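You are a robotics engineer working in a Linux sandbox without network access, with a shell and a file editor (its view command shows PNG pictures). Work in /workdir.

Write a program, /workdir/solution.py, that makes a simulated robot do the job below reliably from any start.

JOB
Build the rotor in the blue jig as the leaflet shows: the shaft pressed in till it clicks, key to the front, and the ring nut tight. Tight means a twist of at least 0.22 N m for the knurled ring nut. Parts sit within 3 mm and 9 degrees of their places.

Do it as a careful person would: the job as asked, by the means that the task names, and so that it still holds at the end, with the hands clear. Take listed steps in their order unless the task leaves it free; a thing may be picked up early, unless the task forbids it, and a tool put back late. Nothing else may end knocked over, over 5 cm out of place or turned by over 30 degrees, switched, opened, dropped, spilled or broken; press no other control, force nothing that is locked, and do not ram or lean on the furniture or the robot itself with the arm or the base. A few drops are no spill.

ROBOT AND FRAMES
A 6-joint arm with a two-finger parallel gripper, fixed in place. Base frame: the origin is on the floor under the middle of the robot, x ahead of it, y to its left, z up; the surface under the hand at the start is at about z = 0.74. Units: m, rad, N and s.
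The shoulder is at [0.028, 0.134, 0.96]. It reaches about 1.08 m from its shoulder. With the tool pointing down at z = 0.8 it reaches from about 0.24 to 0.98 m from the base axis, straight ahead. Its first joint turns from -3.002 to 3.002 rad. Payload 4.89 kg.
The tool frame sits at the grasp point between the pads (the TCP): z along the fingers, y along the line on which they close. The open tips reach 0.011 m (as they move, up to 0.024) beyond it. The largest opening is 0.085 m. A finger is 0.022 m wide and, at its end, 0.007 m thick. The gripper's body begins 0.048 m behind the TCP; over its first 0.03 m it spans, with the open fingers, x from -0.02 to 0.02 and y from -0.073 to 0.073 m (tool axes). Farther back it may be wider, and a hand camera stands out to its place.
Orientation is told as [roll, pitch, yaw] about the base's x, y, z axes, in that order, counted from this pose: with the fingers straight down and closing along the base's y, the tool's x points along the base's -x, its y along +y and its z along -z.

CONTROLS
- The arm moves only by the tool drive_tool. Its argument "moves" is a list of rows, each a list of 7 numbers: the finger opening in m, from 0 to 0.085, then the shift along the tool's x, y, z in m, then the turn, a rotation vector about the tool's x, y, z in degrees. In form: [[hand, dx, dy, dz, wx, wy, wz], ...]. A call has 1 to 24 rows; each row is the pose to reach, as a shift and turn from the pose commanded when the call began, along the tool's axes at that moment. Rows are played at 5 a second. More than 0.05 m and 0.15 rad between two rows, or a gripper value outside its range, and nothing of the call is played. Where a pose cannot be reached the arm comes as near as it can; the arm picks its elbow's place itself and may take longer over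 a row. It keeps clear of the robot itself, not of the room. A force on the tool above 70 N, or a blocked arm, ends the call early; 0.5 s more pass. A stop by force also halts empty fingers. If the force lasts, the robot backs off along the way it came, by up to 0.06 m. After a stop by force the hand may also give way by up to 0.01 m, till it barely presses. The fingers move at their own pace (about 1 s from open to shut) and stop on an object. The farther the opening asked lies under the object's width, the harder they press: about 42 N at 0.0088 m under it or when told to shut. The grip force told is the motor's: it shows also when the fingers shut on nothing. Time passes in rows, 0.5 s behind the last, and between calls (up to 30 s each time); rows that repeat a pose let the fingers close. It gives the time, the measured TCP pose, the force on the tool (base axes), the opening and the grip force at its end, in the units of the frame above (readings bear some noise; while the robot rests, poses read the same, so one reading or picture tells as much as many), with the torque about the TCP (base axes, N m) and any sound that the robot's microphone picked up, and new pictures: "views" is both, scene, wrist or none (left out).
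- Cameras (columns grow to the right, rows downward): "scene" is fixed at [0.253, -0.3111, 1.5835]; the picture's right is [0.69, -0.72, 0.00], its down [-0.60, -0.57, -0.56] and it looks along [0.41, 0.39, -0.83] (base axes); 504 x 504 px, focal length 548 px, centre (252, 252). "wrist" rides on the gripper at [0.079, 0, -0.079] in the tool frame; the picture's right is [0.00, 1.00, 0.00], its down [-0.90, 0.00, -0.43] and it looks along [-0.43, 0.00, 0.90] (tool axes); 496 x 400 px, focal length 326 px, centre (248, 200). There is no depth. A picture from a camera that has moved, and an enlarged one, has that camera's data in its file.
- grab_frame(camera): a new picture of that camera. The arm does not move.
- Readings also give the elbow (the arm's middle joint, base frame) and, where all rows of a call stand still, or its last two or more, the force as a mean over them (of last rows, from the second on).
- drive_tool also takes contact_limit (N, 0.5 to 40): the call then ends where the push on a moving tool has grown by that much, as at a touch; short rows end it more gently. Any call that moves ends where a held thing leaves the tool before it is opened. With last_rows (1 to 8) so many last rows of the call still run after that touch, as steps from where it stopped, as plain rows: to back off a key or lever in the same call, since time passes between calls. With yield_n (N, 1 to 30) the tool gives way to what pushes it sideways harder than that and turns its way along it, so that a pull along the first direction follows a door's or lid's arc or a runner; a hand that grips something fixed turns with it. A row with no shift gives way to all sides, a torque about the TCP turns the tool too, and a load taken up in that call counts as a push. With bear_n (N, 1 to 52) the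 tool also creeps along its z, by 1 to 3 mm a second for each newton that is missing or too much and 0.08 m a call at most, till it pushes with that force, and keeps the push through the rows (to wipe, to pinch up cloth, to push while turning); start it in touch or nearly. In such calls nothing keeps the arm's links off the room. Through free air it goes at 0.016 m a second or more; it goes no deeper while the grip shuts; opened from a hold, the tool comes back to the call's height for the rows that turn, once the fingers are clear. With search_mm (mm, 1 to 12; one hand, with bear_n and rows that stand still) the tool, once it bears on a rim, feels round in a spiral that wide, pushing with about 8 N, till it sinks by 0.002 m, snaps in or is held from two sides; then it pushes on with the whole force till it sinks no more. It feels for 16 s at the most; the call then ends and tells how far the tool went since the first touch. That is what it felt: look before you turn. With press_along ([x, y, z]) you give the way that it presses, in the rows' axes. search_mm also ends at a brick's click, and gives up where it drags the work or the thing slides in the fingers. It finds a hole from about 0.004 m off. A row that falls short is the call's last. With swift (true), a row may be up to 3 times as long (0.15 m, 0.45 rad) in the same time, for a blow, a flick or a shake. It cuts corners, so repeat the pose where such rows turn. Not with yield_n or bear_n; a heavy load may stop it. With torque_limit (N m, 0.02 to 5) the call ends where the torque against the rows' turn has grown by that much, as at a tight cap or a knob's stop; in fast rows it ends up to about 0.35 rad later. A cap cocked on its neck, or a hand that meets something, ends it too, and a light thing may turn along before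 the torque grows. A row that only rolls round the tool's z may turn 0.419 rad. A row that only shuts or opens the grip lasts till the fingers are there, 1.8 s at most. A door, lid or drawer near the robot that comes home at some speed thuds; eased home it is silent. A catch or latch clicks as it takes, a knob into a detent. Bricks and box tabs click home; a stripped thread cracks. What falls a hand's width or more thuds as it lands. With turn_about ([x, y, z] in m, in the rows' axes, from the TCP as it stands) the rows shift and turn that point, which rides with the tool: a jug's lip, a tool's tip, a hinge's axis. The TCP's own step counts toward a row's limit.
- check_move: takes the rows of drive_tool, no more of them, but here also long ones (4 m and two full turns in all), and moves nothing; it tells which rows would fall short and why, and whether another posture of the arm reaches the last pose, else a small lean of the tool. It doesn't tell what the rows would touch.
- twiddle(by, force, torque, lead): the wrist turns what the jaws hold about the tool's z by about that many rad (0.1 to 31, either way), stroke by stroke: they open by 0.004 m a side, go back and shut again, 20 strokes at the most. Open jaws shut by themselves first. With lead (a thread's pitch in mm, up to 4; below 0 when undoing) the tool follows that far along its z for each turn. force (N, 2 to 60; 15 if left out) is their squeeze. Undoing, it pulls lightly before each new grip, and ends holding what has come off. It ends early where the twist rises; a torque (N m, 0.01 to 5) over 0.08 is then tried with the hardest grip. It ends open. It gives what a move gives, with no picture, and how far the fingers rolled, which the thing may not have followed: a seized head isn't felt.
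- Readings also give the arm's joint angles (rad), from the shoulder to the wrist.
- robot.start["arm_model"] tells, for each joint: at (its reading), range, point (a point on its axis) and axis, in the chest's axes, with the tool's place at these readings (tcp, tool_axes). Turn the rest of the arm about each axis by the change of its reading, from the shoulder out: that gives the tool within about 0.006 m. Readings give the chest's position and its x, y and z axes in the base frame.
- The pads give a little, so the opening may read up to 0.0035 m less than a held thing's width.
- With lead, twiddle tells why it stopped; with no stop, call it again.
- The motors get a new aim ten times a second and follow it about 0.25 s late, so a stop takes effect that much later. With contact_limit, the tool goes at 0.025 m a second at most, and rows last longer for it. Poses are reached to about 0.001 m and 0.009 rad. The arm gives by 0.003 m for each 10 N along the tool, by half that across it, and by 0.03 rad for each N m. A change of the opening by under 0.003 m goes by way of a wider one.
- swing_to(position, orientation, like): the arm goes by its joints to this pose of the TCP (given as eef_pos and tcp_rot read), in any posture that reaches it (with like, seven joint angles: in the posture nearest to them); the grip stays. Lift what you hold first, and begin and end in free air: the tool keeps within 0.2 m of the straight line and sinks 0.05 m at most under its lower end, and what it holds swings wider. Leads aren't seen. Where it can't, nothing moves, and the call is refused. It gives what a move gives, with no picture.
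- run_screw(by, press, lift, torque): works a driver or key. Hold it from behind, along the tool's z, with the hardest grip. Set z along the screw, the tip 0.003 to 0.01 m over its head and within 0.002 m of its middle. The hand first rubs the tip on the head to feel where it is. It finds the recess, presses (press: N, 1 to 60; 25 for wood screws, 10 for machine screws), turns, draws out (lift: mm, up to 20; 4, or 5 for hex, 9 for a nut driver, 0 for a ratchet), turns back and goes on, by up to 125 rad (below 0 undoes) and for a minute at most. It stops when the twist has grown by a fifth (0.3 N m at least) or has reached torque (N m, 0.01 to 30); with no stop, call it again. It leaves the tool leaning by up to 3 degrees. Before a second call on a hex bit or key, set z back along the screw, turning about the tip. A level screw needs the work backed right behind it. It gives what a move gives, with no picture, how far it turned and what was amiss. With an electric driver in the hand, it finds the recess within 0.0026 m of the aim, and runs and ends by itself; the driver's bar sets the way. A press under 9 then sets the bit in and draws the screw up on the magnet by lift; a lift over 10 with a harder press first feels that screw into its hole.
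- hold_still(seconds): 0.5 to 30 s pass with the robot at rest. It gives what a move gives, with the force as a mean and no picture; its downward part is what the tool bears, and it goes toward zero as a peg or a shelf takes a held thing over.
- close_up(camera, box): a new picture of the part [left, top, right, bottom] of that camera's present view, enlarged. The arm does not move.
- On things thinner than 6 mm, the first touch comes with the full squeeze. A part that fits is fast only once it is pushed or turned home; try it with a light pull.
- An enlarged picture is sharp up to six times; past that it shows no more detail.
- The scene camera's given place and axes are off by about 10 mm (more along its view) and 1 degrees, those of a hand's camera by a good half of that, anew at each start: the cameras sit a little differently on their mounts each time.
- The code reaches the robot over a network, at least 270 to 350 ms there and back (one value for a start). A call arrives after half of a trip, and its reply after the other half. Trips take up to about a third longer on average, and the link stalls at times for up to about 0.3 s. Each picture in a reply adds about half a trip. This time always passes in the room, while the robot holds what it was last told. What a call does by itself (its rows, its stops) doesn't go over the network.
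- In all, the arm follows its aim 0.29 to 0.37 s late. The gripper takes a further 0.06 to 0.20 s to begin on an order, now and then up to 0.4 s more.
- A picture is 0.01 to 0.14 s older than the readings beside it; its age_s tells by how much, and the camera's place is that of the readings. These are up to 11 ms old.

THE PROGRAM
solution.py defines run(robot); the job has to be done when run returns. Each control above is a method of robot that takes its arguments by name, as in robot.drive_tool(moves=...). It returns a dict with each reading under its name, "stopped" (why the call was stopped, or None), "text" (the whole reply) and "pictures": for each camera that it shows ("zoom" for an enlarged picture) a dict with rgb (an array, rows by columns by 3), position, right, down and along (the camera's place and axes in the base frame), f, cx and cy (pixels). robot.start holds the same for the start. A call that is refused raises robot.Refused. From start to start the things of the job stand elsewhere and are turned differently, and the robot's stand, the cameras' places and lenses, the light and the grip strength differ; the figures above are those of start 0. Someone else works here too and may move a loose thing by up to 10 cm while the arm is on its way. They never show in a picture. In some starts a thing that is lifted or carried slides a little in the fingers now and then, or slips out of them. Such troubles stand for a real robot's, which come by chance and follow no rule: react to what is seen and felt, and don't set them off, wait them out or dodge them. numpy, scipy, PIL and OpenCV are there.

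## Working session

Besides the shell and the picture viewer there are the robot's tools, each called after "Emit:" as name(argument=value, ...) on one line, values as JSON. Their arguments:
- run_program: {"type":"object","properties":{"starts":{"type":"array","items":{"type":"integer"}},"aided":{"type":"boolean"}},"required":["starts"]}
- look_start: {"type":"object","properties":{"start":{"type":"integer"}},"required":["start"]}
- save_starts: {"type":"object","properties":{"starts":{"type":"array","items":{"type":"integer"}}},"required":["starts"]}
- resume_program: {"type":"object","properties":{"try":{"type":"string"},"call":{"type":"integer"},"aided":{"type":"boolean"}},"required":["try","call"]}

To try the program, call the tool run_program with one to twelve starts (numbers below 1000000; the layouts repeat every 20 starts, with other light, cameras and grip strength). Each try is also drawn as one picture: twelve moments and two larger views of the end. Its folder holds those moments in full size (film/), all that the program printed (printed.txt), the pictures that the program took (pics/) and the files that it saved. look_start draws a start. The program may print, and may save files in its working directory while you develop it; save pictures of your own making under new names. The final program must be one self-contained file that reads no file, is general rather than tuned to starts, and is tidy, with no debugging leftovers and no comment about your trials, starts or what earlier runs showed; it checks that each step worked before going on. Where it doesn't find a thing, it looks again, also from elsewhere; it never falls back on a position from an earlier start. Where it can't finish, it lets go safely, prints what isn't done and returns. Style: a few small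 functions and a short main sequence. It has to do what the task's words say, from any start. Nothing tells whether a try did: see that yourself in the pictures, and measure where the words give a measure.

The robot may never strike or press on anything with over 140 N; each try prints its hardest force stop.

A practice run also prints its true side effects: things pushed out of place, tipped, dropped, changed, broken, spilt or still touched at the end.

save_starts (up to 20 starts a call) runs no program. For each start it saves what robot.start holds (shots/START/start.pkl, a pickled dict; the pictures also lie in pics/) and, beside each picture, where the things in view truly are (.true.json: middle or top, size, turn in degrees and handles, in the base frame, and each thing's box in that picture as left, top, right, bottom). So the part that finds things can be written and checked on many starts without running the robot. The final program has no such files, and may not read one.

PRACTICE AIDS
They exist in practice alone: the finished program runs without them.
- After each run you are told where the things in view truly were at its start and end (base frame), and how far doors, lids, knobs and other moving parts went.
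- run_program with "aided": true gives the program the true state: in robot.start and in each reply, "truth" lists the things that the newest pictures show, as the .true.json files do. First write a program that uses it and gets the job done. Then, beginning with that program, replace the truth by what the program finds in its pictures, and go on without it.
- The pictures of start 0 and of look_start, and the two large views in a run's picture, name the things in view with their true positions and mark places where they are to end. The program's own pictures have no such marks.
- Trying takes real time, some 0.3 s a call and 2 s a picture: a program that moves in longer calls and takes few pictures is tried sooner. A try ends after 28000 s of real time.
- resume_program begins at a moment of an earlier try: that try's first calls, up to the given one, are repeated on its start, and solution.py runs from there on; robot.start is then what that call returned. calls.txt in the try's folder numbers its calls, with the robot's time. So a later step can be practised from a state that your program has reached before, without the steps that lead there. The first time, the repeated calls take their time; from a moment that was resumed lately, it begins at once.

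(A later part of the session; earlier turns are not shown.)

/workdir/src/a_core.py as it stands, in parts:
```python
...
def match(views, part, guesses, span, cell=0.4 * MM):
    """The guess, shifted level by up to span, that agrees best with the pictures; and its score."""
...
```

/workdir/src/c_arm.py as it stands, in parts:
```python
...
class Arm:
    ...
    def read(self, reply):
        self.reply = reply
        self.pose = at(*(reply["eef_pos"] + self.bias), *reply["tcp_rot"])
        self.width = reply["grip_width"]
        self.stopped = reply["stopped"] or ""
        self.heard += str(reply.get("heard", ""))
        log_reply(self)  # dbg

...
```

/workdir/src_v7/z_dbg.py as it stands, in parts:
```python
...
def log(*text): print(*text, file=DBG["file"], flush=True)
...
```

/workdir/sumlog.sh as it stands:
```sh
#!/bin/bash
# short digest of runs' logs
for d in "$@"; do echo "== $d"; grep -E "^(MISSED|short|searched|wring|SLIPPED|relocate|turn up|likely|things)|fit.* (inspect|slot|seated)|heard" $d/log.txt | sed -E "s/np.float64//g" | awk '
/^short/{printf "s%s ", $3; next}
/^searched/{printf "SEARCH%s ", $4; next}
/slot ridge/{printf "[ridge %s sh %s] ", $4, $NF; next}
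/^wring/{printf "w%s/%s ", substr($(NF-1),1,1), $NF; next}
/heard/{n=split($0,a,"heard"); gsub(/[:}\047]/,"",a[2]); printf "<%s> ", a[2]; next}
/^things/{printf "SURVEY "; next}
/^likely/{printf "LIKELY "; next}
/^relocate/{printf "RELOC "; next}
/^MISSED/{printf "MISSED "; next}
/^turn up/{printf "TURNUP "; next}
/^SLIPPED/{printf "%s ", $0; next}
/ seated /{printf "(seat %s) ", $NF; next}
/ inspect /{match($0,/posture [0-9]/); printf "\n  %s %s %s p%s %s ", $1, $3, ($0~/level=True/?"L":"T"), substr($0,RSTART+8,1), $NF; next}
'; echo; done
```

```bash
cd /workdir; awk '/^fit043/,/^fit067/' runs/028_start17/log.txt | cut -c1-260 | grep -v "^things" | head -120
```

```text
fit043 inspect shaft level=True posture 2 of [0.19, 0.18, 0.94]: [399.3, 28.5, 851.0, 0.0, 0.0, 67.8] share 0.94 TRUE [400.0, 29.0, 796.0] top 851 yaw 159.0 tilt 0
   t=490.8 [398.9, 28.5, 915.3, -0.0, 0.1, 0.3] F[1.4, 0.2, -0.3] M[-0.01, -0.04, 0.03] w=85.0 g=0.2  
fit044 find shaft: [399.4, 28.8, 851.0, 0.0, 0.0, 106.5] share 0.73 TRUE [400.0, 29.0, 796.0] top 851 yaw 159.0 tilt 0
grip [399.4, 28.8, 853.2, 0.0, 0.0, -73.5] clearance 0.015
   t=496.4 [398.5, 29.4, 887.3, -0.2, 0.1, -73.5] F[0.2, 0.0, -0.8] M[-0.01, 0.0, 0.01] w=21.8 g=0.0  
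fit045 near shaft: [399.7, 28.6, 851.0, 0.0, -0.0, 111.6] share 0.75 TRUE [400.0, 29.0, 796.0] top 851 yaw 159.0 tilt 0
   t=499.3 [400.8, 27.4, 854.1, -0.1, 0.1, -68.7] F[-0.5, -0.6, 0.2] M[0.03, 0.0, 0.04] w=21.8 g=0.0  
   t=501.1 [401.0, 27.5, 853.4, -0.1, 0.1, -68.7] F[0.1, -0.5, 1.0] M[-0.04, 0.01, -0.04] w=10.0 g=24.6  
   t=505.1 [530.7, 91.5, 895.7, -0.5, 0.1, -0.3] F[-1.3, 0.5, -0.9] M[0.0, -0.01, 0.0] w=10.0 g=23.5  
fit046 held shaft [-1.3, 0.2, -2.4, 0.2, -0.1, -178.4] was [-1.5, 0.0, -2.4, -0.1, 0.1, -179.7]: [529.3, 91.9, 892.9, 0.7, -0.3, -178.6] share 0.78 TRUE [530.0, 91.0, 838.0] top 894 yaw -132.0 tilt 1
   t=507.3 [530.9, 88.6, 897.7, 0.4, -0.2, -1.6] F[0.3, -0.8, -1.6] M[0.0, -0.01, 0.01] w=10.0 g=23.8  
   t=508.5 [530.1, 88.8, 897.4, 0.4, -0.2, -1.6] F[0.0, 0.3, -0.9] M[0.0, 0.04, -0.01] w=10.0 g=24.0  
at mouth [ 0.15  0.28 -0.19  1.24]
   t=510.5 [530.8, 88.7, 891.4, 0.4, -0.3, -1.6] F[0.7, -0.2, 0.7] M[0.0, -0.09, 0.0] w=10.0 g=24.3 stopped in row 6: the force on the tool changed by as much as was asked; the commanded pos 
short by 20.1 [-0.66  0.38  5.82  1.24]
   t=511.9 [529.1, 88.2, 896.1, 0.4, -0.2, -1.6] F[0.3, 0.6, -1.8] M[-0.01, 0.0, -0.01] w=10.0 g=24.1  
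fit047 held shaft [-1.3, 0.2, -2.3, 0.1, -0.5, -178.0] was [-1.3, 0.2, -2.4, 0.2, -0.1, -178.4]: [527.8, 88.5, 893.9, -0.3, -0.3, -179.6] share 0.69 TRUE [528.0, 89.0, 839.0] top 894 yaw -133.0 tilt 0
fit048 held shaft [-1.0, 0.2, -2.6, -0.0, -1.3, -177.5] was [-1.3, 0.2, -2.4, 0.2, -0.1, -178.4]: [528.1, 88.5, 893.5, -0.4, -1.1, -179.1] share 0.56 TRUE [528.0, 89.0, 839.0] top 894 yaw -133.0 tilt 0
   t=516.8 [402.1, 27.9, 944.5, -0.4, -0.2, -68.6] F[-1.1, -0.8, -1.6] M[0.03, 0.0, 0.0] w=10.0 g=23.9  
   t=520.5 [400.3, 27.3, 876.4, -0.1, 0.2, -68.5] F[-0.5, -0.1, -1.3] M[0.02, 0.0, 0.04] w=10.0 g=24.6  
   t=524.0 [401.6, 27.7, 853.2, -0.1, 0.2, -68.5] F[-0.5, -1.0, -0.1] M[0.0, 0.02, 0.02] w=10.0 g=23.6 stopped in row 13: the force on the tool changed by as much as was asked; the commanded po 
   t=525.8 [401.6, 27.8, 853.2, -0.1, 0.2, -68.5] F[0.2, 0.9, 0.0] M[0.02, -0.01, 0.02] w=21.6 g=0.1  
   t=529.8 [528.7, 88.8, 917.4, 0.3, -0.3, -0.3] F[-0.5, 0.5, 0.1] M[0.04, 0.0, -0.03] w=21.6 g=0.0  
fit049 seated shaft [-5.8, 1.7, -9.5, 0.0, 0.0, -1.2]: [535.0, 88.0, 859.3, 0.0, -0.0, 178.9] share 0.12 TRUE [401.0, 31.0, 796.0] top 851 yaw 160.0 tilt 0
fit050 seated shaft [-2.1, 1.4, 6.4, -15.8, 1.0, 91.6]: [531.3, 88.2, 875.3, -15.8, 1.0, -88.3] share 0.33 TRUE [401.0, 31.0, 796.0] top 851 yaw 160.0 tilt 0
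   t=534.4 [526.1, 91.0, 1076.4, 0.2, -0.4, -0.3] F[-0.3, 0.3, 0.1] M[-0.01, 0.02, -0.04] w=21.6 g=0.1  
   t=538.5 [582.9, -222.1, 1076.8, 0.1, 25.0, 0.0] F[1.0, -0.3, -0.5] M[0.02, 0.01, -0.01] w=85.2 g=0.1  
   t=542.2 [586.2, 61.7, 1073.4, 0.0, 25.0, 0.0] F[-0.5, -0.1, -0.4] M[0.02, -0.04, 0.01] w=85.2 g=0.0  
   t=546.0 [579.7, 338.3, 1075.2, 0.0, 25.0, 0.0] F[0.2, 0.3, -0.5] M[-0.02, -0.01, 0.01] w=85.2 g=0.0  
   t=549.8 [612.2, 262.5, 914.9, -0.2, 0.3, 0.0] F[-0.1, -0.4, -0.5] M[-0.01, 0.0, 0.01] w=85.2 g=0.0  
fit051 find shaft: [598.5, 273.4, 857.6, 0.0, 0.0, 130.8] share 0.27 TRUE [401.0, 31.0, 796.0] top 851 yaw 160.0 tilt 0
   t=556.0 [611.3, 261.0, 915.2, 0.1, 0.0, 120.0] F[0.7, -0.4, -1.0] M[0.02, -0.02, 0.01] w=85.2 g=0.1  
fit052 find shaft: [614.9, 247.7, 857.6, -0.0, 0.0, -93.8] share 0.23 TRUE [401.0, 31.0, 796.0] top 851 yaw 160.0 tilt 0
   t=561.7 [610.8, 260.9, 915.4, 0.2, -0.3, -3.6] F[-0.1, -1.0, 0.7] M[0.0, 0.02, -0.04] w=85.2 g=0.1  
   t=566.5 [610.5, 261.4, 915.0, 0.1, 0.1, -119.9] F[0.1, 0.1, 0.2] M[-0.01, 0.0, -0.05] w=85.2 g=0.0  
fit053 find shaft: [623.8, 277.9, 857.6, -0.0, 0.0, -5.6] share 0.29 TRUE [401.0, 31.0, 796.0] top 851 yaw 160.0 tilt 0
   t=570.9 [598.9, 295.8, 1076.7, 0.2, 11.3, -66.7] F[0.4, 0.2, -0.2] M[0.01, 0.01, 0.0] w=85.2 g=0.0  
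   t=574.2 [583.0, 341.0, 1077.2, 0.1, 25.1, -0.2] F[0.0, 0.8, 0.5] M[-0.03, 0.01, -0.02] w=85.2 g=0.1  
   t=578.0 [581.6, 57.2, 1073.5, -0.2, 24.8, 0.1] F[-0.3, 0.7, 0.6] M[-0.02, 0.01, -0.03] w=85.2 g=0.1  
   t=581.7 [584.3, -222.6, 1074.6, 0.0, 24.8, 0.0] F[0.2, -0.1, 0.0] M[0.02, -0.01, 0.02] w=85.2 g=0.1  
   t=586.9 [607.0, 264.2, 919.6, 0.1, 0.3, -0.1] F[0.1, -0.1, 0.5] M[0.01, -0.01, 0.01] w=85.2 g=0.1  
fit054 find shaft: [598.4, 274.3, 857.6, 0.0, 0.0, 135.4] share 0.26 TRUE [401.0, 31.0, 796.0] top 851 yaw 160.0 tilt 0
   t=593.1 [613.5, 264.6, 914.2, 0.0, 0.1, 120.1] F[0.0, 0.1, -0.3] M[0.01, 0.01, 0.02] w=85.2 g=0.0  
fit055 find shaft: [623.6, 253.7, 857.6, 0.0, -0.0, 2.3] share 0.21 TRUE [401.0, 31.0, 796.0] top 851 yaw 160.0 tilt 0
   t=598.8 [612.7, 264.0, 914.5, 0.1, 0.0, -3.4] F[-0.9, -0.5, 0.5] M[-0.01, 0.0, -0.03] w=85.2 g=0.1  
   t=603.6 [611.2, 262.2, 914.8, 0.0, -0.1, -120.0] F[1.2, -0.5, -0.1] M[0.02, 0.03, 0.02] w=85.2 g=0.0  
fit056 find shaft: [623.2, 278.8, 857.6, -0.0, 0.0, -8.3] share 0.30 TRUE [401.0, 31.0, 796.0] top 851 yaw 160.0 tilt 0
likely [[398.0, 30.0], [370.0, 26.0], [371.0, 81.0], [495.0, 88.0], [494.0, 62.0], [489.0, 383.0], [576.0, -87.0], [617.0, 91.0], [577.0, -170.0]]
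   t=624.7 [398.6, 32.1, 912.3, 0.1, 0.1, -50.0] F[0.8, 0.0, -0.7] M[0.01, 0.0, 0.01] w=85.2 g=0.1  
   t=630.0 [396.7, 28.2, 916.9, 0.0, -0.1, 49.7] F[-1.6, 0.6, -0.4] M[0.02, -0.02, 0.02] w=85.2 g=0.1  
fit057 inspect shaft level=True posture 2 of [0.24, 0.24, 0.92]: [400.2, 30.3, 851.0, 0.0, 0.0, 70.4] share 0.92 TRUE [401.0, 31.0, 796.0] top 851 yaw 160.0 tilt 0
   t=634.9 [399.6, 30.8, 915.0, -0.1, 0.0, 0.3] F[-0.4, 0.0, -0.1] M[-0.01, -0.02, -0.03] w=85.2 g=0.0  
fit058 find shaft: [400.4, 30.4, 851.0, 0.0, -0.0, 118.7] share 0.78 TRUE [401.0, 31.0, 796.0] top 851 yaw 160.0 tilt 0
grip [400.4, 30.4, 853.2, 0.0, 0.0, -61.3] clearance 0.015
   t=640.0 [401.8, 31.8, 888.9, 0.1, 0.1, -61.2] F[0.4, 0.3, -0.8] M[0.0, -0.01, -0.05] w=21.6 g=0.1  
fit059 near shaft: [400.4, 30.2, 851.0, 0.0, -0.0, 115.7] share 0.75 TRUE [401.0, 31.0, 796.0] top 851 yaw 160.0 tilt 0
   t=643.1 [399.2, 29.3, 850.1, -0.0, 0.2, -64.4] F[0.2, -0.5, 0.5] M[0.0, -0.04, 0.03] w=21.6 g=0.1  
   t=645.1 [399.2, 29.4, 850.2, -0.0, 0.2, -64.4] F[-1.0, 1.1, -0.5] M[0.03, 0.0, 0.01] w=11.2 g=23.8  
   t=649.1 [531.2, 88.5, 895.7, 0.0, 0.2, -0.2] F[-0.1, 0.4, -1.4] M[-0.02, 0.05, -0.01] w=11.2 g=23.7  
fit060 held shaft [-0.1, -0.2, 0.7, -0.9, 0.0, 178.7] was [-0.2, 0.0, 0.8, 0.0, 0.2, -179.9]: [531.2, 88.3, 896.1, -0.9, -0.2, 178.5] share 0.75 TRUE [532.0, 89.0, 841.0] top 897 yaw -136.0 tilt 1
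   t=651.3 [528.2, 89.3, 894.2, -0.7, -0.2, 1.6] F[0.1, 0.4, -0.2] M[0.0, 0.01, -0.01] w=11.2 g=23.7  
   t=652.4 [528.4, 90.4, 893.5, -0.7, -0.2, 1.6] F[0.2, 0.0, -0.1] M[-0.03, -0.01, 0.0] w=11.2 g=24.0  
   t=653.6 [529.0, 89.2, 893.9, -0.6, -0.2, 1.6] F[0.2, -0.1, -0.9] M[0.0, 0.02, -0.01] w=11.2 g=24.2  
at mouth [-0.2   0.09  0.18 -2.79]
   t=655.5 [528.4, 89.6, 888.4, -0.7, -0.3, 1.6] F[0.0, -1.2, 0.2] M[-0.04, -0.07, 0.0] w=11.2 g=23.7 stopped in row 5: the force on the tool changed by as much as was asked; the commanded pos 
short by 20.2 [ 0.17 -0.09  5.68 -2.79]
   t=657.0 [527.8, 89.0, 893.3, -0.6, -0.2, 1.6] F[0.1, 0.2, -1.6] M[0.03, -0.01, -0.02] w=11.2 g=23.9  
fit061 held shaft [0.1, -0.1, 0.7, -0.6, -0.2, 178.8] was [-0.1, -0.2, 0.7, -0.9, 0.0, 178.7]: [527.6, 88.9, 894.6, 0.0, -0.0, -179.6] share 0.80 TRUE [528.0, 89.0, 839.0] top 895 yaw -134.0 tilt 0
   t=659.2 [529.6, 90.7, 894.6, -0.6, -0.2, 1.6] F[-0.4, 0.6, -1.3] M[-0.02, 0.02, 0.01] w=11.2 g=23.6  
   t=660.5 [529.2, 89.7, 895.3, -0.6, -0.2, 1.6] F[-0.4, 0.2, -1.5] M[0.03, 0.0, 0.01] w=11.2 g=24.3  
at mouth [-0.04 -0.03 -1.24 -4.87]
   t=662.5 [531.5, 89.7, 886.4, -0.7, -0.3, 1.6] F[-0.1, -0.2, 0.1] M[-0.04, -0.03, 0.0] w=11.2 g=24.0 stopped in row 6: the force on the tool changed by as much as was asked; the commanded pos 
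short by 18.2 [-2.56  0.18  7.66 -4.87]
   t=680.1 [530.9, 90.9, 883.4, -1.0, -0.2, 1.3] F[-1.3, 0.1, 6.1] M[-0.04, 0.07, 0.0] w=11.2 g=23.8  {'the tool went since the first touch': [-0.0001, 0.0008, -0.0033]}
searched, short by 15.2 t: 680.1
eef_pos: [0.5315, 0.0914, 0.8834]
tcp_rot: [-0.017, -0.003, 0.023]
force: [-1.3, 0.1, 6.1]
mean force: [0.05, 0.36, 6.5]
moment: [-0.04, 0.07, 0.0]
grip_width: 0.0112
grasp_force: 23.8
joint angles: [-0.082, 0.15, 0.0, 2.129, 2.285, 1.588, -0.105]
elbow: [0.1264, 0.0023, 1.3808]
joints allow a turn about the tool's z of: [3.142, -2.793]
the tool went since the first touch: [-0.0001, 0.0008, -0.0033]
chest position: [0.0, -0.0001, 0.9598]
chest axes: [[1.0, 0.0, 0.0001], [0.0, 1.0, 0.0], [-0.0001, 0.0, 1.0]]
   t=681.7 [530.7, 92.0, 891.1, -1.0, -0.2, 1.3] F[0.3, 0.6, -1.0] M[0.01, -0.01, -0.01] w=11.2 g=23.6  
fit062 held shaft [-0.3, 0.0, 2.9, -0.3, 0.2, -179.8] was [0.1, -0.1, 0.7, -0.6, -0.2, 178.8]: [530.2, 91.9, 894.4, 0.7, 0.3, -178.6] share 0.72 TRUE [531.0, 92.0, 840.0] top 896 yaw -132.0 tilt 1
fit063 held shaft [0.5, 0.0, 3.9, -0.3, -0.6, -179.8] was [0.1, -0.1, 0.7, -0.6, -0.2, 178.8]: [531.0, 91.9, 895.5, 0.7, -0.5, -178.5] share 0.79 TRUE [531.0, 92.0, 840.0] top 896 yaw -132.0 tilt 1
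   t=684.3 [530.0, 89.5, 891.0, -0.4, -0.4, 0.1] F[0.3, -0.5, -0.7] M[0.0, 0.0, 0.0] w=11.2 g=23.4  
   t=685.5 [529.1, 90.0, 890.6, -0.4, -0.4, 0.1] F[-0.3, 0.3, -0.8] M[0.0, -0.01, -0.01] w=11.2 g=24.0  
at mouth [ 0.06 -0.14  0.24 -3.68]
   t=687.5 [529.5, 89.2, 883.7, -0.4, -0.5, 0.1] F[0.1, -0.6, -0.2] M[0.01, -0.07, -0.03] w=11.2 g=24.1 stopped in row 6: the force on the tool changed by as much as was asked; the commanded pos 
short by 18.8 [-0.44  0.66  7.14 -3.68]
   t=705.1 [531.0, 87.7, 879.9, 0.0, -0.6, -0.5] F[0.1, 1.1, 7.4] M[0.16, 0.01, -0.02] w=11.2 g=24.0  {'the tool went since the first touch': [0.0013, -0.0006, -0.0036]}
searched, short by 15.0 t: 705.1
eef_pos: [0.5316, 0.0882, 0.8799]
tcp_rot: [0.0, -0.011, -0.009]
force: [0.1, 1.1, 7.4]
mean force: [-0.01, 0.89, 6.49]
moment: [0.16, 0.01, -0.02]
grip_width: 0.0112
grasp_force: 24.0
joint angles: [-0.098, 0.152, 0.0, 2.142, 2.304, 1.571, -0.091]
elbow: [0.1231, 0.0017, 1.3803]
joints allow a turn about the tool's z of: [3.142, -2.967]
the tool went since the first touch: [0.0013, -0.0006, -0.0036]
chest position: [0.0, -0.0001, 0.9598]
chest axes: [[1.0, 0.0, 0.0001], [0.0, 1.0, 0.0], [-0.0001, 0.0, 1.0]]
   t=706.8 [529.8, 88.2, 891.3, -0.1, -0.6, 0.1] F[0.5, -0.1, -0.7] M[-0.05, 0.01, -0.02] w=11.2 g=24.4  
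   t=710.7 [400.3, 29.1, 944.3, -0.2, 0.2, -64.5] F[0.2, 0.2, -1.5] M[0.0, 0.0, 0.0] w=11.2 g=24.1  
   t=714.6 [398.1, 29.9, 871.8, 0.1, -0.1, -64.4] F[1.0, -0.1, -1.2] M[0.02, 0.01, 0.05] w=11.2 g=23.6  
   t=718.2 [400.8, 29.3, 847.6, 0.1, 0.6, -64.4] F[-0.1, 0.2, -1.4] M[0.02, 0.0, -0.01] w=11.2 g=23.7  
   t=720.0 [400.8, 29.3, 847.3, 0.1, 0.6, -64.4] F[0.0, 0.0, 0.0] M[0.01, 0.02, 0.02] w=21.7 g=0.1  
   t=723.9 [527.8, 88.9, 912.9, -0.3, 0.0, -0.3] F[0.5, 0.4, 0.2] M[0.02, -0.03, 0.01] w=21.7 g=0.0  
fit064 seated shaft [-4.3, -0.2, -5.6, 0.0, 0.0, 0.6]: [533.4, 89.8, 863.3, 0.0, -0.0, -179.2] share 0.14 TRUE [424.0, 100.0, 750.0] top 766 yaw 161.0 tilt 93
fit065 seated shaft [0.6, 1.0, 7.5, -14.4, 0.8, 91.8]: [528.6, 88.6, 876.4, -14.4, 0.8, -88.1] share 0.29 TRUE [424.0, 100.0, 750.0] top 766 yaw 161.0 tilt 93
   t=727.7 [525.8, 91.7, 1076.6, -0.3, -0.1, 0.1] F[0.7, 0.1, -0.4] M[0.0, 0.03, 0.0] w=21.7 g=0.2  
```

```bash
cd /workdir; cat > t90.py <<'E'
import re,glob,numpy as np
rows=[]
for f in sorted(glob.glob('runs/0[12]*_start*/log.txt')):
    L=open(f).read().split('\n'); hand=None
    for i,l in enumerate(L):
        m=re.match(r'   t=\S+ (\[.*?\])',l)
        if m: hand=eval(m.group(1))
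        m=re.match(r'(fit\d+) find shaft: (\[.*?\]) share (\S+)(?: TRUE (\[.*?\]) top (\d+) yaw (\S+) tilt (\d+))?',l)
        if m:
            p=eval(m.group(2)); sh=float(m.group(3)); took=L[i+1].startswith('grip')
            if m.group(4):
                t=eval(m.group(4))
                if np.hypot(t[0]-p[0],t[1]-p[1])>10: continue
                key=float(m.group(6))-90; w=lambda a:(a+180)%360-180
                rows.append((f[5:-8],m.group(1),sh,round(w(key-hand[5]-180)),round(w(p[5]-hand[5]-180)),took,int(m.group(5))))
rows.sort(key=lambda r:abs(r[3]))
for r in rows: print(*r)
E
python3 t90.py | awk '{printf "%s | ", $0; if (NR%2==0) print ""}' | tail -75
```

```text
027_start12 fit040 0.96 -5 -5 True 851 | 027_start19 fit024 0.9 5 5 True 851 | 
027_start19 fit037 0.88 5 5 True 851 | 027_start19 fit050 0.91 5 4 True 851 | 
027_start19 fit071 0.96 5 5 True 851 | 027_start19 fit084 0.93 5 5 True 851 | 
027_start19 fit104 0.91 5 5 True 851 | 027_start19 fit117 0.92 5 5 True 851 | 
027_start19 fit137 0.93 5 4 True 851 | 027_start19 fit150 0.88 5 5 True 851 | 
028_start9 fit053 0.96 -8 -7 True 861 | 027_start15 fit057 0.94 23 23 True 851 | 
028_start19 fit023 0.96 24 24 True 851 | 028_start18 fit076 0.95 -30 -30 True 851 | 
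012_start10 fit033 0.8 33 33 False 858 | 027_start10 fit063 0.89 -36 -37 True 851 | 
027_start13 fit013 0.85 37 38 True 858 | 027_start11 fit013 0.79 38 39 True 858 | 
012_start13 fit043 0.81 -39 -40 False 851 | 025_start10 fit014 0.9 39 39 True 851 | 
028_start14 fit031 0.88 -39 -39 True 851 | 028_start3 fit013 0.88 39 39 True 858 | 
010_start5 fit009 0.79 40 40 True 858 | 010_start6 fit009 0.84 40 41 True 858 | 
010_start7 fit009 0.8 40 40 True 858 | 010_start8 fit009 0.83 40 41 True 858 | 
011_start10 fit009 0.81 40 40 False 858 | 011_start11 fit009 0.74 40 41 False 858 | 
011_start12 fit009 0.81 40 40 False 858 | 011_start13 fit009 0.81 40 40 True 858 | 
011_start14 fit009 0.79 40 41 False 858 | 011_start15 fit009 0.85 40 40 False 858 | 
011_start16 fit009 0.8 40 41 True 858 | 011_start9 fit009 0.8 40 40 False 858 | 
012_start10 fit031 0.77 40 40 True 858 | 012_start11 fit009 0.77 40 41 True 858 | 
012_start13 fit009 0.72 40 40 True 858 | 016_start17 fit009 0.81 40 41 True 858 | 
016_start18 fit009 0.81 40 41 True 858 | 016_start19 fit009 0.88 40 41 True 858 | 
016_start22 fit009 0.78 40 40 True 858 | 019_start17 fit009 0.82 40 41 True 858 | 
019_start19 fit009 0.91 40 41 True 858 | 019_start3 fit009 0.86 40 40 True 858 | 
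019_start9 fit009 0.86 40 40 True 858 | 020_start10 fit009 0.85 40 40 True 858 | 
020_start17 fit009 0.8 40 41 True 858 | 020_start19 fit009 0.88 40 41 True 858 | 
020_start21 fit009 0.78 40 40 True 858 | 020_start9 fit009 0.83 40 41 True 858 | 
025_start0 fit009 0.83 40 41 True 858 | 025_start1 fit009 0.8 40 40 True 858 | 
025_start11 fit009 0.86 40 41 True 858 | 025_start2 fit009 0.84 40 41 True 858 | 
025_start3 fit009 0.82 40 40 True 858 | 025_start4 fit009 0.85 40 40 True 858 | 
025_start5 fit009 0.83 40 41 True 858 | 025_start6 fit009 0.82 40 40 True 858 | 
025_start7 fit009 0.78 40 41 True 858 | 025_start8 fit009 0.83 40 41 True 858 | 
025_start9 fit009 0.85 40 40 True 858 | 026_start0 fit009 0.85 40 40 True 858 | 
026_start1 fit009 0.8 40 41 True 858 | 026_start10 fit009 0.88 40 41 True 858 | 
026_start11 fit009 0.77 40 40 True 858 | 026_start2 fit009 0.8 40 41 True 858 | 
026_start3 fit009 0.88 40 41 True 858 | 026_start4 fit009 0.88 40 40 True 858 | 
026_start5 fit009 0.82 40 41 True 858 | 026_start6 fit009 0.81 40 41 True 858 | 
026_start7 fit009 0.75 40 40 True 858 | 026_start8 fit009 0.74 40 41 True 858 | 
026_start9 fit009 0.85 40 40 True 858 | 027_start10 fit015 0.88 40 40 True 858 | 
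027_start11 fit009 0.76 40 41 True 858 | 027_start12 fit009 0.84 40 41 True 858 | 
027_start13 fit009 0.81 40 41 True 858 | 027_start14 fit009 0.77 40 41 True 858 | 
027_start15 fit017 0.82 40 40 True 858 | 027_start16 fit009 0.84 40 41 True 858 | 
027_start16 fit013 0.81 40 41 True 858 | 027_start17 fit009 0.78 40 41 True 858 | 
027_start18 fit009 0.85 40 41 True 858 | 027_start19 fit009 0.9 40 41 True 858 | 
027_start8 fit009 0.76 40 41 True 858 | 027_start9 fit009 0.86 40 41 True 858 | 
028_start0 fit009 0.81 40 40 True 858 | 028_start1 fit009 0.82 40 40 True 858 | 
028_start14 fit017 0.85 40 41 True 858 | 028_start17 fit009 0.83 40 41 True 858 | 
028_start18 fit009 0.84 40 41 True 858 | 028_start19 fit009 0.88 40 41 True 858 | 
028_start2 fit009 0.76 40 41 True 858 | 028_start3 fit009 0.88 40 41 True 858 | 
028_start4 fit009 0.9 40 40 True 858 | 028_start5 fit009 0.8 40 41 True 858 | 
028_start8 fit009 0.79 40 41 True 858 | 028_start8 fit013 0.81 40 41 True 858 | 
028_start9 fit009 0.82 40 41 True 858 | 012_start13 fit030 0.84 -41 -41 False 851 | 
027_start8 fit013 0.79 45 46 True 858 | 028_start5 fit025 0.73 -89 -78 True 851 | 
028_start17 fit027 0.79 94 70 True 851 | 027_start12 fit023 0.88 96 66 True 851 | 
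028_start1 fit023 0.87 99 67 True 851 | 028_start9 fit035 0.85 100 66 True 851 | 
028_start17 fit058 0.78 -110 -62 True 851 | 028_start17 fit044 0.73 -111 -74 True 851 | 
027_start19 fit023 0.75 121 89 False 851 | 027_start19 fit036 0.73 121 34 False 851 | 
027_start19 fit049 0.73 121 35 False 851 | 027_start19 fit070 0.75 121 35 False 851 | 
027_start19 fit083 0.7 121 33 False 851 | 027_start19 fit103 0.72 121 34 False 851 | 
027_start19 fit116 0.72 121 33 False 851 | 027_start19 fit136 0.71 121 35 False 851 | 
027_start19 fit149 0.74 121 36 False 851 | 012_start13 fit022 0.66 -140 26 False 851 | 
028_start19 fit022 0.73 140 -30 False 851 | 028_start9 fit034 0.75 -140 23 False 851 | 
028_start1 fit022 0.74 -141 25 False 851 | 027_start15 fit056 0.65 143 -66 False 851 | 
027_start12 fit022 0.72 -144 -24 False 851 | 028_start17 fit026 0.74 -146 -26 False 851 | 
```

```bash
cd /workdir; awk '/^fit072/,/^fit084/' runs/028_start17/log.txt | cut -c1-240 | grep -v "^things" | grep -A9 -E "^fit0(72|81|82|83)" 
```

```text
fit072 inspect shaft level=True posture 1 of [0.92, 0.97, 0.43]: [423.4, 99.3, 757.2, -0.0, -0.0, 71.4] share 0.97 TRUE [424.0, 100.0, 750.0] top 766 yaw 161.0 tilt 93
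relocate 0.0134 0.015 [423.4, 99.3, 766.8, -0.0, -0.0, 71.4] [359.2, 9.7, 766.8, 0.0, 0.0, 90.0]
   t=829.5 [424.2, 99.4, 942.7, -0.2, -0.3, 49.9] F[-0.1, 0.1, -0.5] M[0.01, 0.03, -0.02] w=85.5 g=0.1  
   t=832.0 [423.0, 99.5, 946.6, -0.1, -0.3, 71.4] F[-0.5, -0.2, 1.2] M[-0.01, -0.01, 0.01] w=26.5 g=0.1  
   t=839.3 [422.8, 99.1, 791.6, 0.0, 0.3, 71.4] F[0.1, -0.4, 0.8] M[-0.02, 0.01, -0.04] w=26.5 g=0.1  
   t=842.9 [423.1, 100.0, 767.0, 0.0, 0.3, 71.4] F[0.2, -0.6, 0.5] M[0.02, -0.01, -0.01] w=26.5 g=0.0  
   t=844.6 [423.2, 100.0, 767.2, 0.0, -0.3, 71.4] F[0.5, 0.5, 0.4] M[0.01, -0.01, 0.02] w=14.2 g=24.5  
   t=847.6 [358.2, 12.1, 945.4, 0.5, -0.3, 89.8] F[0.5, 0.2, -1.4] M[0.02, -0.01, 0.0] w=14.2 g=23.6  
   t=851.9 [360.6, 9.7, 873.8, 0.0, -0.2, 89.8] F[0.7, 0.3, -0.4] M[0.01, 0.04, 0.04] w=0.0 g=19.5 stopped in row 11: the held thing left the tool; the commanded pose is now the measured on {'heard': 'thud'}
   t=853.9 [360.5, 9.8, 873.7, 0.1, -0.2, 89.8] F[-0.7, -0.4, -0.6] M[-0.02, 0.04, 0.01] w=26.8 g=0.1  
--
fit081 inspect shaft level=True posture 0 of [0.97, 0.95, 0.45]: [315.0, 41.6, 756.0, 0.0, -0.0, 75.8] share 0.97 TRUE [316.0, 42.0, 749.0] top 771 yaw 160.0 tilt 95
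relocate 0.0132 0.015 [315.0, 41.6, 766.2, 0.0, -0.0, 75.8] [379.2, 369.7, 766.2, 0.0, 0.0, 90.0]
   t=956.6 [316.5, 40.8, 946.3, -0.1, 0.1, 50.0] F[0.2, 0.4, 0.5] M[-0.04, -0.01, -0.01] w=85.2 g=0.1  
   t=960.0 [313.8, 41.9, 942.7, 0.0, 0.1, 75.8] F[-0.9, -0.3, -0.7] M[0.0, -0.03, -0.01] w=27.0 g=0.1  
   t=966.5 [316.0, 41.8, 809.7, -0.0, -0.3, 75.8] F[0.0, -0.4, -0.7] M[0.04, 0.02, -0.02] w=27.0 g=0.2  {'out of reach, approached as far as the arm can': "row 18 (row 18: the arm would meet the robot's body; short by 0.009 m and 0.0 rad)"}
   t=967.9 [315.7, 41.7, 809.0, -0.0, -0.3, 75.8] F[-0.5, -0.2, -0.9] M[-0.02, 0.0, 0.0] w=27.0 g=0.0  {'out of reach, approached as far as the arm can': "row 2 (row 2: the arm would meet the robot's body; short by 0.003 m and 0.0 rad)"}
   t=969.8 [315.8, 41.7, 809.0, -0.0, -0.3, 75.8] F[-1.3, 0.4, -0.2] M[-0.01, -0.01, -0.03] w=0.0 g=17.5  
   t=971.6 [315.8, 41.7, 809.0, -0.0, -0.3, 75.8] F[-0.1, 0.3, -0.1] M[0.0, 0.0, -0.02] w=26.5 g=0.1  
MISSED
   t=973.2 [313.7, 39.8, 914.1, -0.2, -0.4, 75.8] F[-0.3, -0.5, 0.0] M[0.0, 0.0, -0.01] w=26.5 g=0.0  
--
fit082 inspect shaft level=True posture 0 of [0.96, 0.94, 0.37]: [315.0, 41.5, 756.0, 0.0, -0.0, 75.8] share 0.96 TRUE [316.0, 42.0, 749.0] top 771 yaw 160.0 tilt 95
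relocate 0.0091 0.015 [311.1, 26.0, 766.2, 0.0, -0.0, 75.8] [379.2, 353.7, 766.2, 0.0, 0.0, 90.0]
   t=987.9 [315.3, 43.7, 946.2, -0.1, 0.0, 50.0] F[0.4, 0.1, 0.4] M[0.0, 0.05, -0.01] w=84.8 g=0.1  
   t=991.3 [310.6, 24.5, 944.6, -0.0, 0.3, 76.1] F[0.6, -0.7, 0.0] M[0.02, 0.01, -0.03] w=27.5 g=0.0  
   t=997.4 [311.8, 25.8, 818.5, 0.1, -0.2, 75.6] F[-0.4, -0.3, -0.9] M[0.01, -0.02, -0.02] w=27.5 g=0.0  {'out of reach, approached as far as the arm can': "row 17 (row 17: the arm would meet the robot's body; short by 0.004 m and 0.0 rad)"
   t=999.1 [311.8, 25.8, 818.7, 0.1, -0.2, 75.6] F[0.7, 0.2, 0.2] M[0.01, 0.02, 0.0] w=0.2 g=18.8  
   t=1001.1 [311.8, 25.8, 818.7, 0.1, -0.2, 75.6] F[-0.2, 0.2, -0.4] M[0.0, 0.03, 0.0] w=26.8 g=0.1  
MISSED
   t=1002.7 [310.7, 25.4, 914.4, -0.1, -0.1, 75.6] F[0.4, -0.5, 0.3] M[0.01, 0.02, 0.0] w=26.8 g=0.1  
   t=1009.1 [316.7, 42.0, 915.0, -0.1, 0.1, -49.8] F[-0.4, 0.3, 0.4] M[0.02, -0.02, 0.01] w=85.1 g=0.1  
--
fit083 inspect shaft level=True posture 0 of [0.96, 0.93, 0.39]: [315.0, 41.4, 756.0, 0.0, -0.0, 75.8] share 0.96 TRUE [316.0, 42.0, 749.0] top 771 yaw 160.0 tilt 95
relocate 0.0091 0.015 [318.9, 57.0, 766.2, 0.0, -0.0, 75.8] [379.2, 385.7, 766.2, 0.0, 0.0, 90.0]
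   t=1017.1 [315.3, 40.6, 942.8, -0.1, 0.0, 49.8] F[-1.2, 0.4, -0.4] M[-0.04, 0.01, -0.02] w=85.1 g=0.0  
   t=1019.6 [317.8, 57.2, 946.2, 0.0, -0.2, 76.0] F[0.2, 0.3, -0.6] M[0.0, 0.04, -0.02] w=27.2 g=0.1  
   t=1026.7 [318.5, 57.4, 793.9, 0.1, -0.2, 76.0] F[-0.1, -0.8, -0.4] M[-0.04, 0.0, -0.02] w=27.2 g=0.1  
   t=1028.0 [318.6, 57.3, 794.1, 0.0, -0.2, 76.0] F[-0.8, 0.0, -0.3] M[-0.02, 0.02, -0.01] w=27.2 g=0.1  {'out of reach, approached as far as the arm can': "row 2 (row 2: the arm would meet the robot's body; short by 0.004 m and 0.0 rad)"}
   t=1030.2 [318.6, 57.3, 794.1, 0.0, 0.0, 75.8] F[0.4, 1.2, -0.5] M[0.05, -0.02, 0.02] w=0.0 g=17.6  
   t=1032.0 [318.6, 57.3, 794.1, 0.0, 0.0, 75.8] F[0.3, 1.6, 0.0] M[-0.02, 0.03, 0.03] w=26.7 g=0.0  
MISSED
   t=1033.6 [319.4, 56.0, 913.0, -0.1, 0.0, 75.8] F[-0.3, 0.2, 0.3] M[-0.02, -0.01, -0.02] w=26.7 g=0.0  
```

```bash
cd /workdir; ./sumlog.sh runs/028_start1 | cut -c1-250 | sed -n 1,75p; grep -E "^fit.*inspect" runs/028_start4/log.txt | cut -c1-250 | head -24
```

```text
== runs/028_start1
SURVEY SURVEY SURVEY SLIPPED (seat 95) (seat 95) SURVEY SURVEY LIKELY 
  fit019 shaft L p1 95 RELOC 
  fit020 shaft L p0 95 TURNUP 
  fit021 shaft L p2 0 < snap> s0.2 (seat 0) 
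  fit027 end L p0 0 < thud> SLIPPED (seat 0) (seat 0) SURVEY 
  fit031 end L p0 0 s-1.6 (seat 0) 
  fit035 lamination L p0 0 < thud> SLIPPED (seat 0) (seat 0) SURVEY 
  fit039 lamination L p0 0 s-1.6 (seat 0) 
  fit043 lamination L p0 0 s0.8 (seat 0) < thud> SLIPPED [ridge 0.8 sh 1.00] SURVEY s-1.8 [ridge 0.9 sh 0.56] [ridge 8.5 sh 1.00] [ridge 0.6 sh 1.00] SURVEY s-2.4 [ridge 1.5 sh 0.62] [ridge 7.1 sh 1.00] 
  fit064 magnet L p2 0 
  fit065 magnet T p2 0 [ridge 0.8 sh 1.00] SURVEY 
  fit069 magnet L p1 0 
  fit070 magnet T p2 0 [ridge 0.8 sh 1.00] SURVEY 
  fit074 magnet L p1 0 
  fit075 magnet T p2 0 [ridge 0.8 sh 1.00] SURVEY 
  fit079 magnet L p2 0 
  fit080 magnet T p2 0 [ridge 0.8 sh 1.00] SURVEY 
  fit084 magnet L p1 0 
  fit085 magnet T p2 0 [ridge 0.8 sh 1.00] SURVEY 
  fit089 magnet L p1 0 
  fit090 magnet T p2 0 [ridge 0.8 sh 1.00] SURVEY 
  fit094 magnet L p1 0 
  fit095 magnet T p2 0 [ridge 0.8 sh 1.00] SURVEY 
  fit099 magnet L p1 0 
  fit100 magnet T p1 0 [ridge 0.8 sh 1.00] SURVEY 
  fit104 magnet L p1 0 
  fit105 magnet T p2 0 [ridge 0.8 sh 1.00] SURVEY 
  fit109 magnet L p1 0 
  fit110 magnet T p1 0 [ridge 0.8 sh 1.00] SURVEY 
fit019 inspect shaft level=True posture 0 of [0.46, 0.41, 0.41]: [662.3, -94.3, 756.0, -0.0, 0.0, -88.6] share 0.46 TRUE [668.0, -102.0, 773.0] top 814 yaw 104.0 tilt 122
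fit020 inspect shaft level=False posture 0 of [0.46, 0.41, 0.41, 0.39, 0.39, 0.4]: [662.3, -94.3, 756.0, -0.0, 0.0, -88.6] share 0.46 TRUE [668.0, -102.0, 773.0] top 814 yaw 104.0 tilt 122
fit021 inspect shaft level=True posture 2 of [0.43, 0.4, 0.44]: [647.1, -78.8, 851.0, 0.0, 0.0, 119.8] share 0.44 TRUE [668.0, -102.0, 773.0] top 814 yaw 104.0 tilt 122
fit022 inspect shaft level=False posture 2 of [0.43, 0.4, 0.44, 0.33, 0.32, 0.47]: [660.8, -61.4, 867.0, 15.6, 5.6, -123.3] share 0.47 TRUE [668.0, -102.0, 773.0] top 814 yaw 104.0 tilt 122
fit023 inspect shaft level=True posture 2 of [0.19, 0.19, 0.27]: [656.0, 225.1, 851.0, 0.0, 0.0, 168.6] share 0.27 TRUE [668.0, -102.0, 773.0] top 814 yaw 104.0 tilt 122
fit024 inspect shaft level=False posture 2 of [0.19, 0.19, 0.27, 0.0, 0.11, 0.34]: [658.0, 223.2, 844.4, -2.2, -9.7, 150.1] share 0.34 TRUE [668.0, -102.0, 773.0] top 814 yaw 104.0 tilt 122
fit025 inspect shaft level=True posture 2 of [0.44, 0.3, 0.48]: [733.0, -289.4, 851.0, 0.0, -0.0, -138.9] share 0.48 TRUE [668.0, -102.0, 773.0] top 814 yaw 104.0 tilt 122
fit026 inspect shaft level=False posture 2 of [0.44, 0.3, 0.48, 0.39, 0.0, 0.32]: [733.0, -289.4, 851.0, 0.0, -0.0, -138.9] share 0.48 TRUE [668.0, -102.0, 773.0] top 814 yaw 104.0 tilt 122
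fit027 inspect shaft level=True posture 0 of [0.56, 0.54, 0.54]: [727.4, -244.1, 756.0, 0.0, 0.0, -90.3] share 0.56 TRUE [668.0, -102.0, 773.0] top 814 yaw 104.0 tilt 122
fit028 inspect shaft level=False posture 0 of [0.56, 0.54, 0.54, 0.4, 0.52, 0.46]: [727.4, -244.1, 756.0, 0.0, 0.0, -90.3] share 0.56 TRUE [668.0, -102.0, 773.0] top 814 yaw 104.0 tilt 122
fit029 inspect shaft level=True posture 2 of [0.37, 0.42, 0.49]: [740.4, -298.3, 851.0, 0.0, 0.0, 83.9] share 0.49 TRUE [668.0, -102.0, 773.0] top 814 yaw 104.0 tilt 122
fit030 inspect shaft level=False posture 2 of [0.37, 0.42, 0.49, 0.38, 0.38, 0.48]: [740.4, -298.3, 851.0, 0.0, 0.0, 83.9] share 0.49 TRUE [668.0, -102.0, 773.0] top 814 yaw 104.0 tilt 122
fit031 inspect shaft level=True posture 2 of [0.23, 0.18, 0.36]: [642.9, 243.2, 851.0, 0.0, 0.0, -170.3] share 0.36 TRUE [668.0, -102.0, 773.0] top 814 yaw 104.0 tilt 122
fit032 inspect shaft level=False posture 2 of [0.23, 0.18, 0.36, 0.17, 0.19, 0.33]: [642.9, 243.2, 851.0, 0.0, 0.0, -170.3] share 0.36 TRUE [668.0, -102.0, 773.0] top 814 yaw 104.0 tilt 122
fit033 inspect shaft level=True posture 1 of [0.47, 0.5, 0.38]: [724.7, -304.1, 757.2, 0.0, -0.0, -87.4] share 0.50 TRUE [668.0, -102.0, 773.0] top 814 yaw 104.0 tilt 122
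fit034 inspect shaft level=False posture 1 of [0.47, 0.5, 0.38, 0.43, 0.44, 0.47]: [724.7, -304.1, 757.2, 0.0, -0.0, -87.4] share 0.50 TRUE [668.0, -102.0, 773.0] top 814 yaw 104.0 tilt 122
fit035 inspect shaft level=True posture 2 of [0.26, 0.24, 0.37]: [767.3, -22.9, 851.0, -0.0, -0.0, 173.5] share 0.37 TRUE [668.0, -102.0, 773.0] top 814 yaw 104.0 tilt 122
fit036 inspect shaft level=False posture 2 of [0.26, 0.24, 0.37, 0.22, 0.21, 0.31]: [767.3, -22.9, 851.0, -0.0, -0.0, 173.5] share 0.37 TRUE [668.0, -102.0, 773.0] top 814 yaw 104.0 tilt 122
fit040 inspect shaft level=True posture 0 of [0.46, 0.44, 0.45]: [662.1, -94.1, 756.0, -0.0, 0.0, -88.7] share 0.46 TRUE [668.0, -102.0, 773.0] top 814 yaw 104.0 tilt 122
fit041 inspect shaft level=False posture 0 of [0.46, 0.44, 0.45, 0.38, 0.4, 0.43]: [662.1, -94.1, 756.0, -0.0, 0.0, -88.7] share 0.46 TRUE [668.0, -102.0, 773.0] top 814 yaw 104.0 tilt 122
fit042 inspect shaft level=True posture 2 of [0.18, 0.21, 0.32]: [654.7, 225.0, 851.0, 0.0, -0.0, 153.4] share 0.32 TRUE [668.0, -102.0, 773.0] top 814 yaw 104.0 tilt 122
fit043 inspect shaft level=False posture 2 of [0.18, 0.21, 0.32, 0.11, 0.11, 0.34]: [658.4, 229.7, 840.7, -6.6, -13.1, 158.3] share 0.34 TRUE [668.0, -102.0, 773.0] top 814 yaw 104.0 tilt 122
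fit044 inspect shaft level=True posture 2 of [0.43, 0.41, 0.49]: [659.5, -60.9, 851.0, 0.0, -0.0, 166.8] share 0.49 TRUE [668.0, -102.0, 773.0] top 814 yaw 104.0 tilt 122
fit045 inspect shaft level=False posture 2 of [0.43, 0.41, 0.49, 0.39, 0.46, 0.37]: [659.5, -60.9, 851.0, 0.0, -0.0, 166.8] share 0.49 TRUE [668.0, -102.0, 773.0] top 814 yaw 104.0 tilt 122
```

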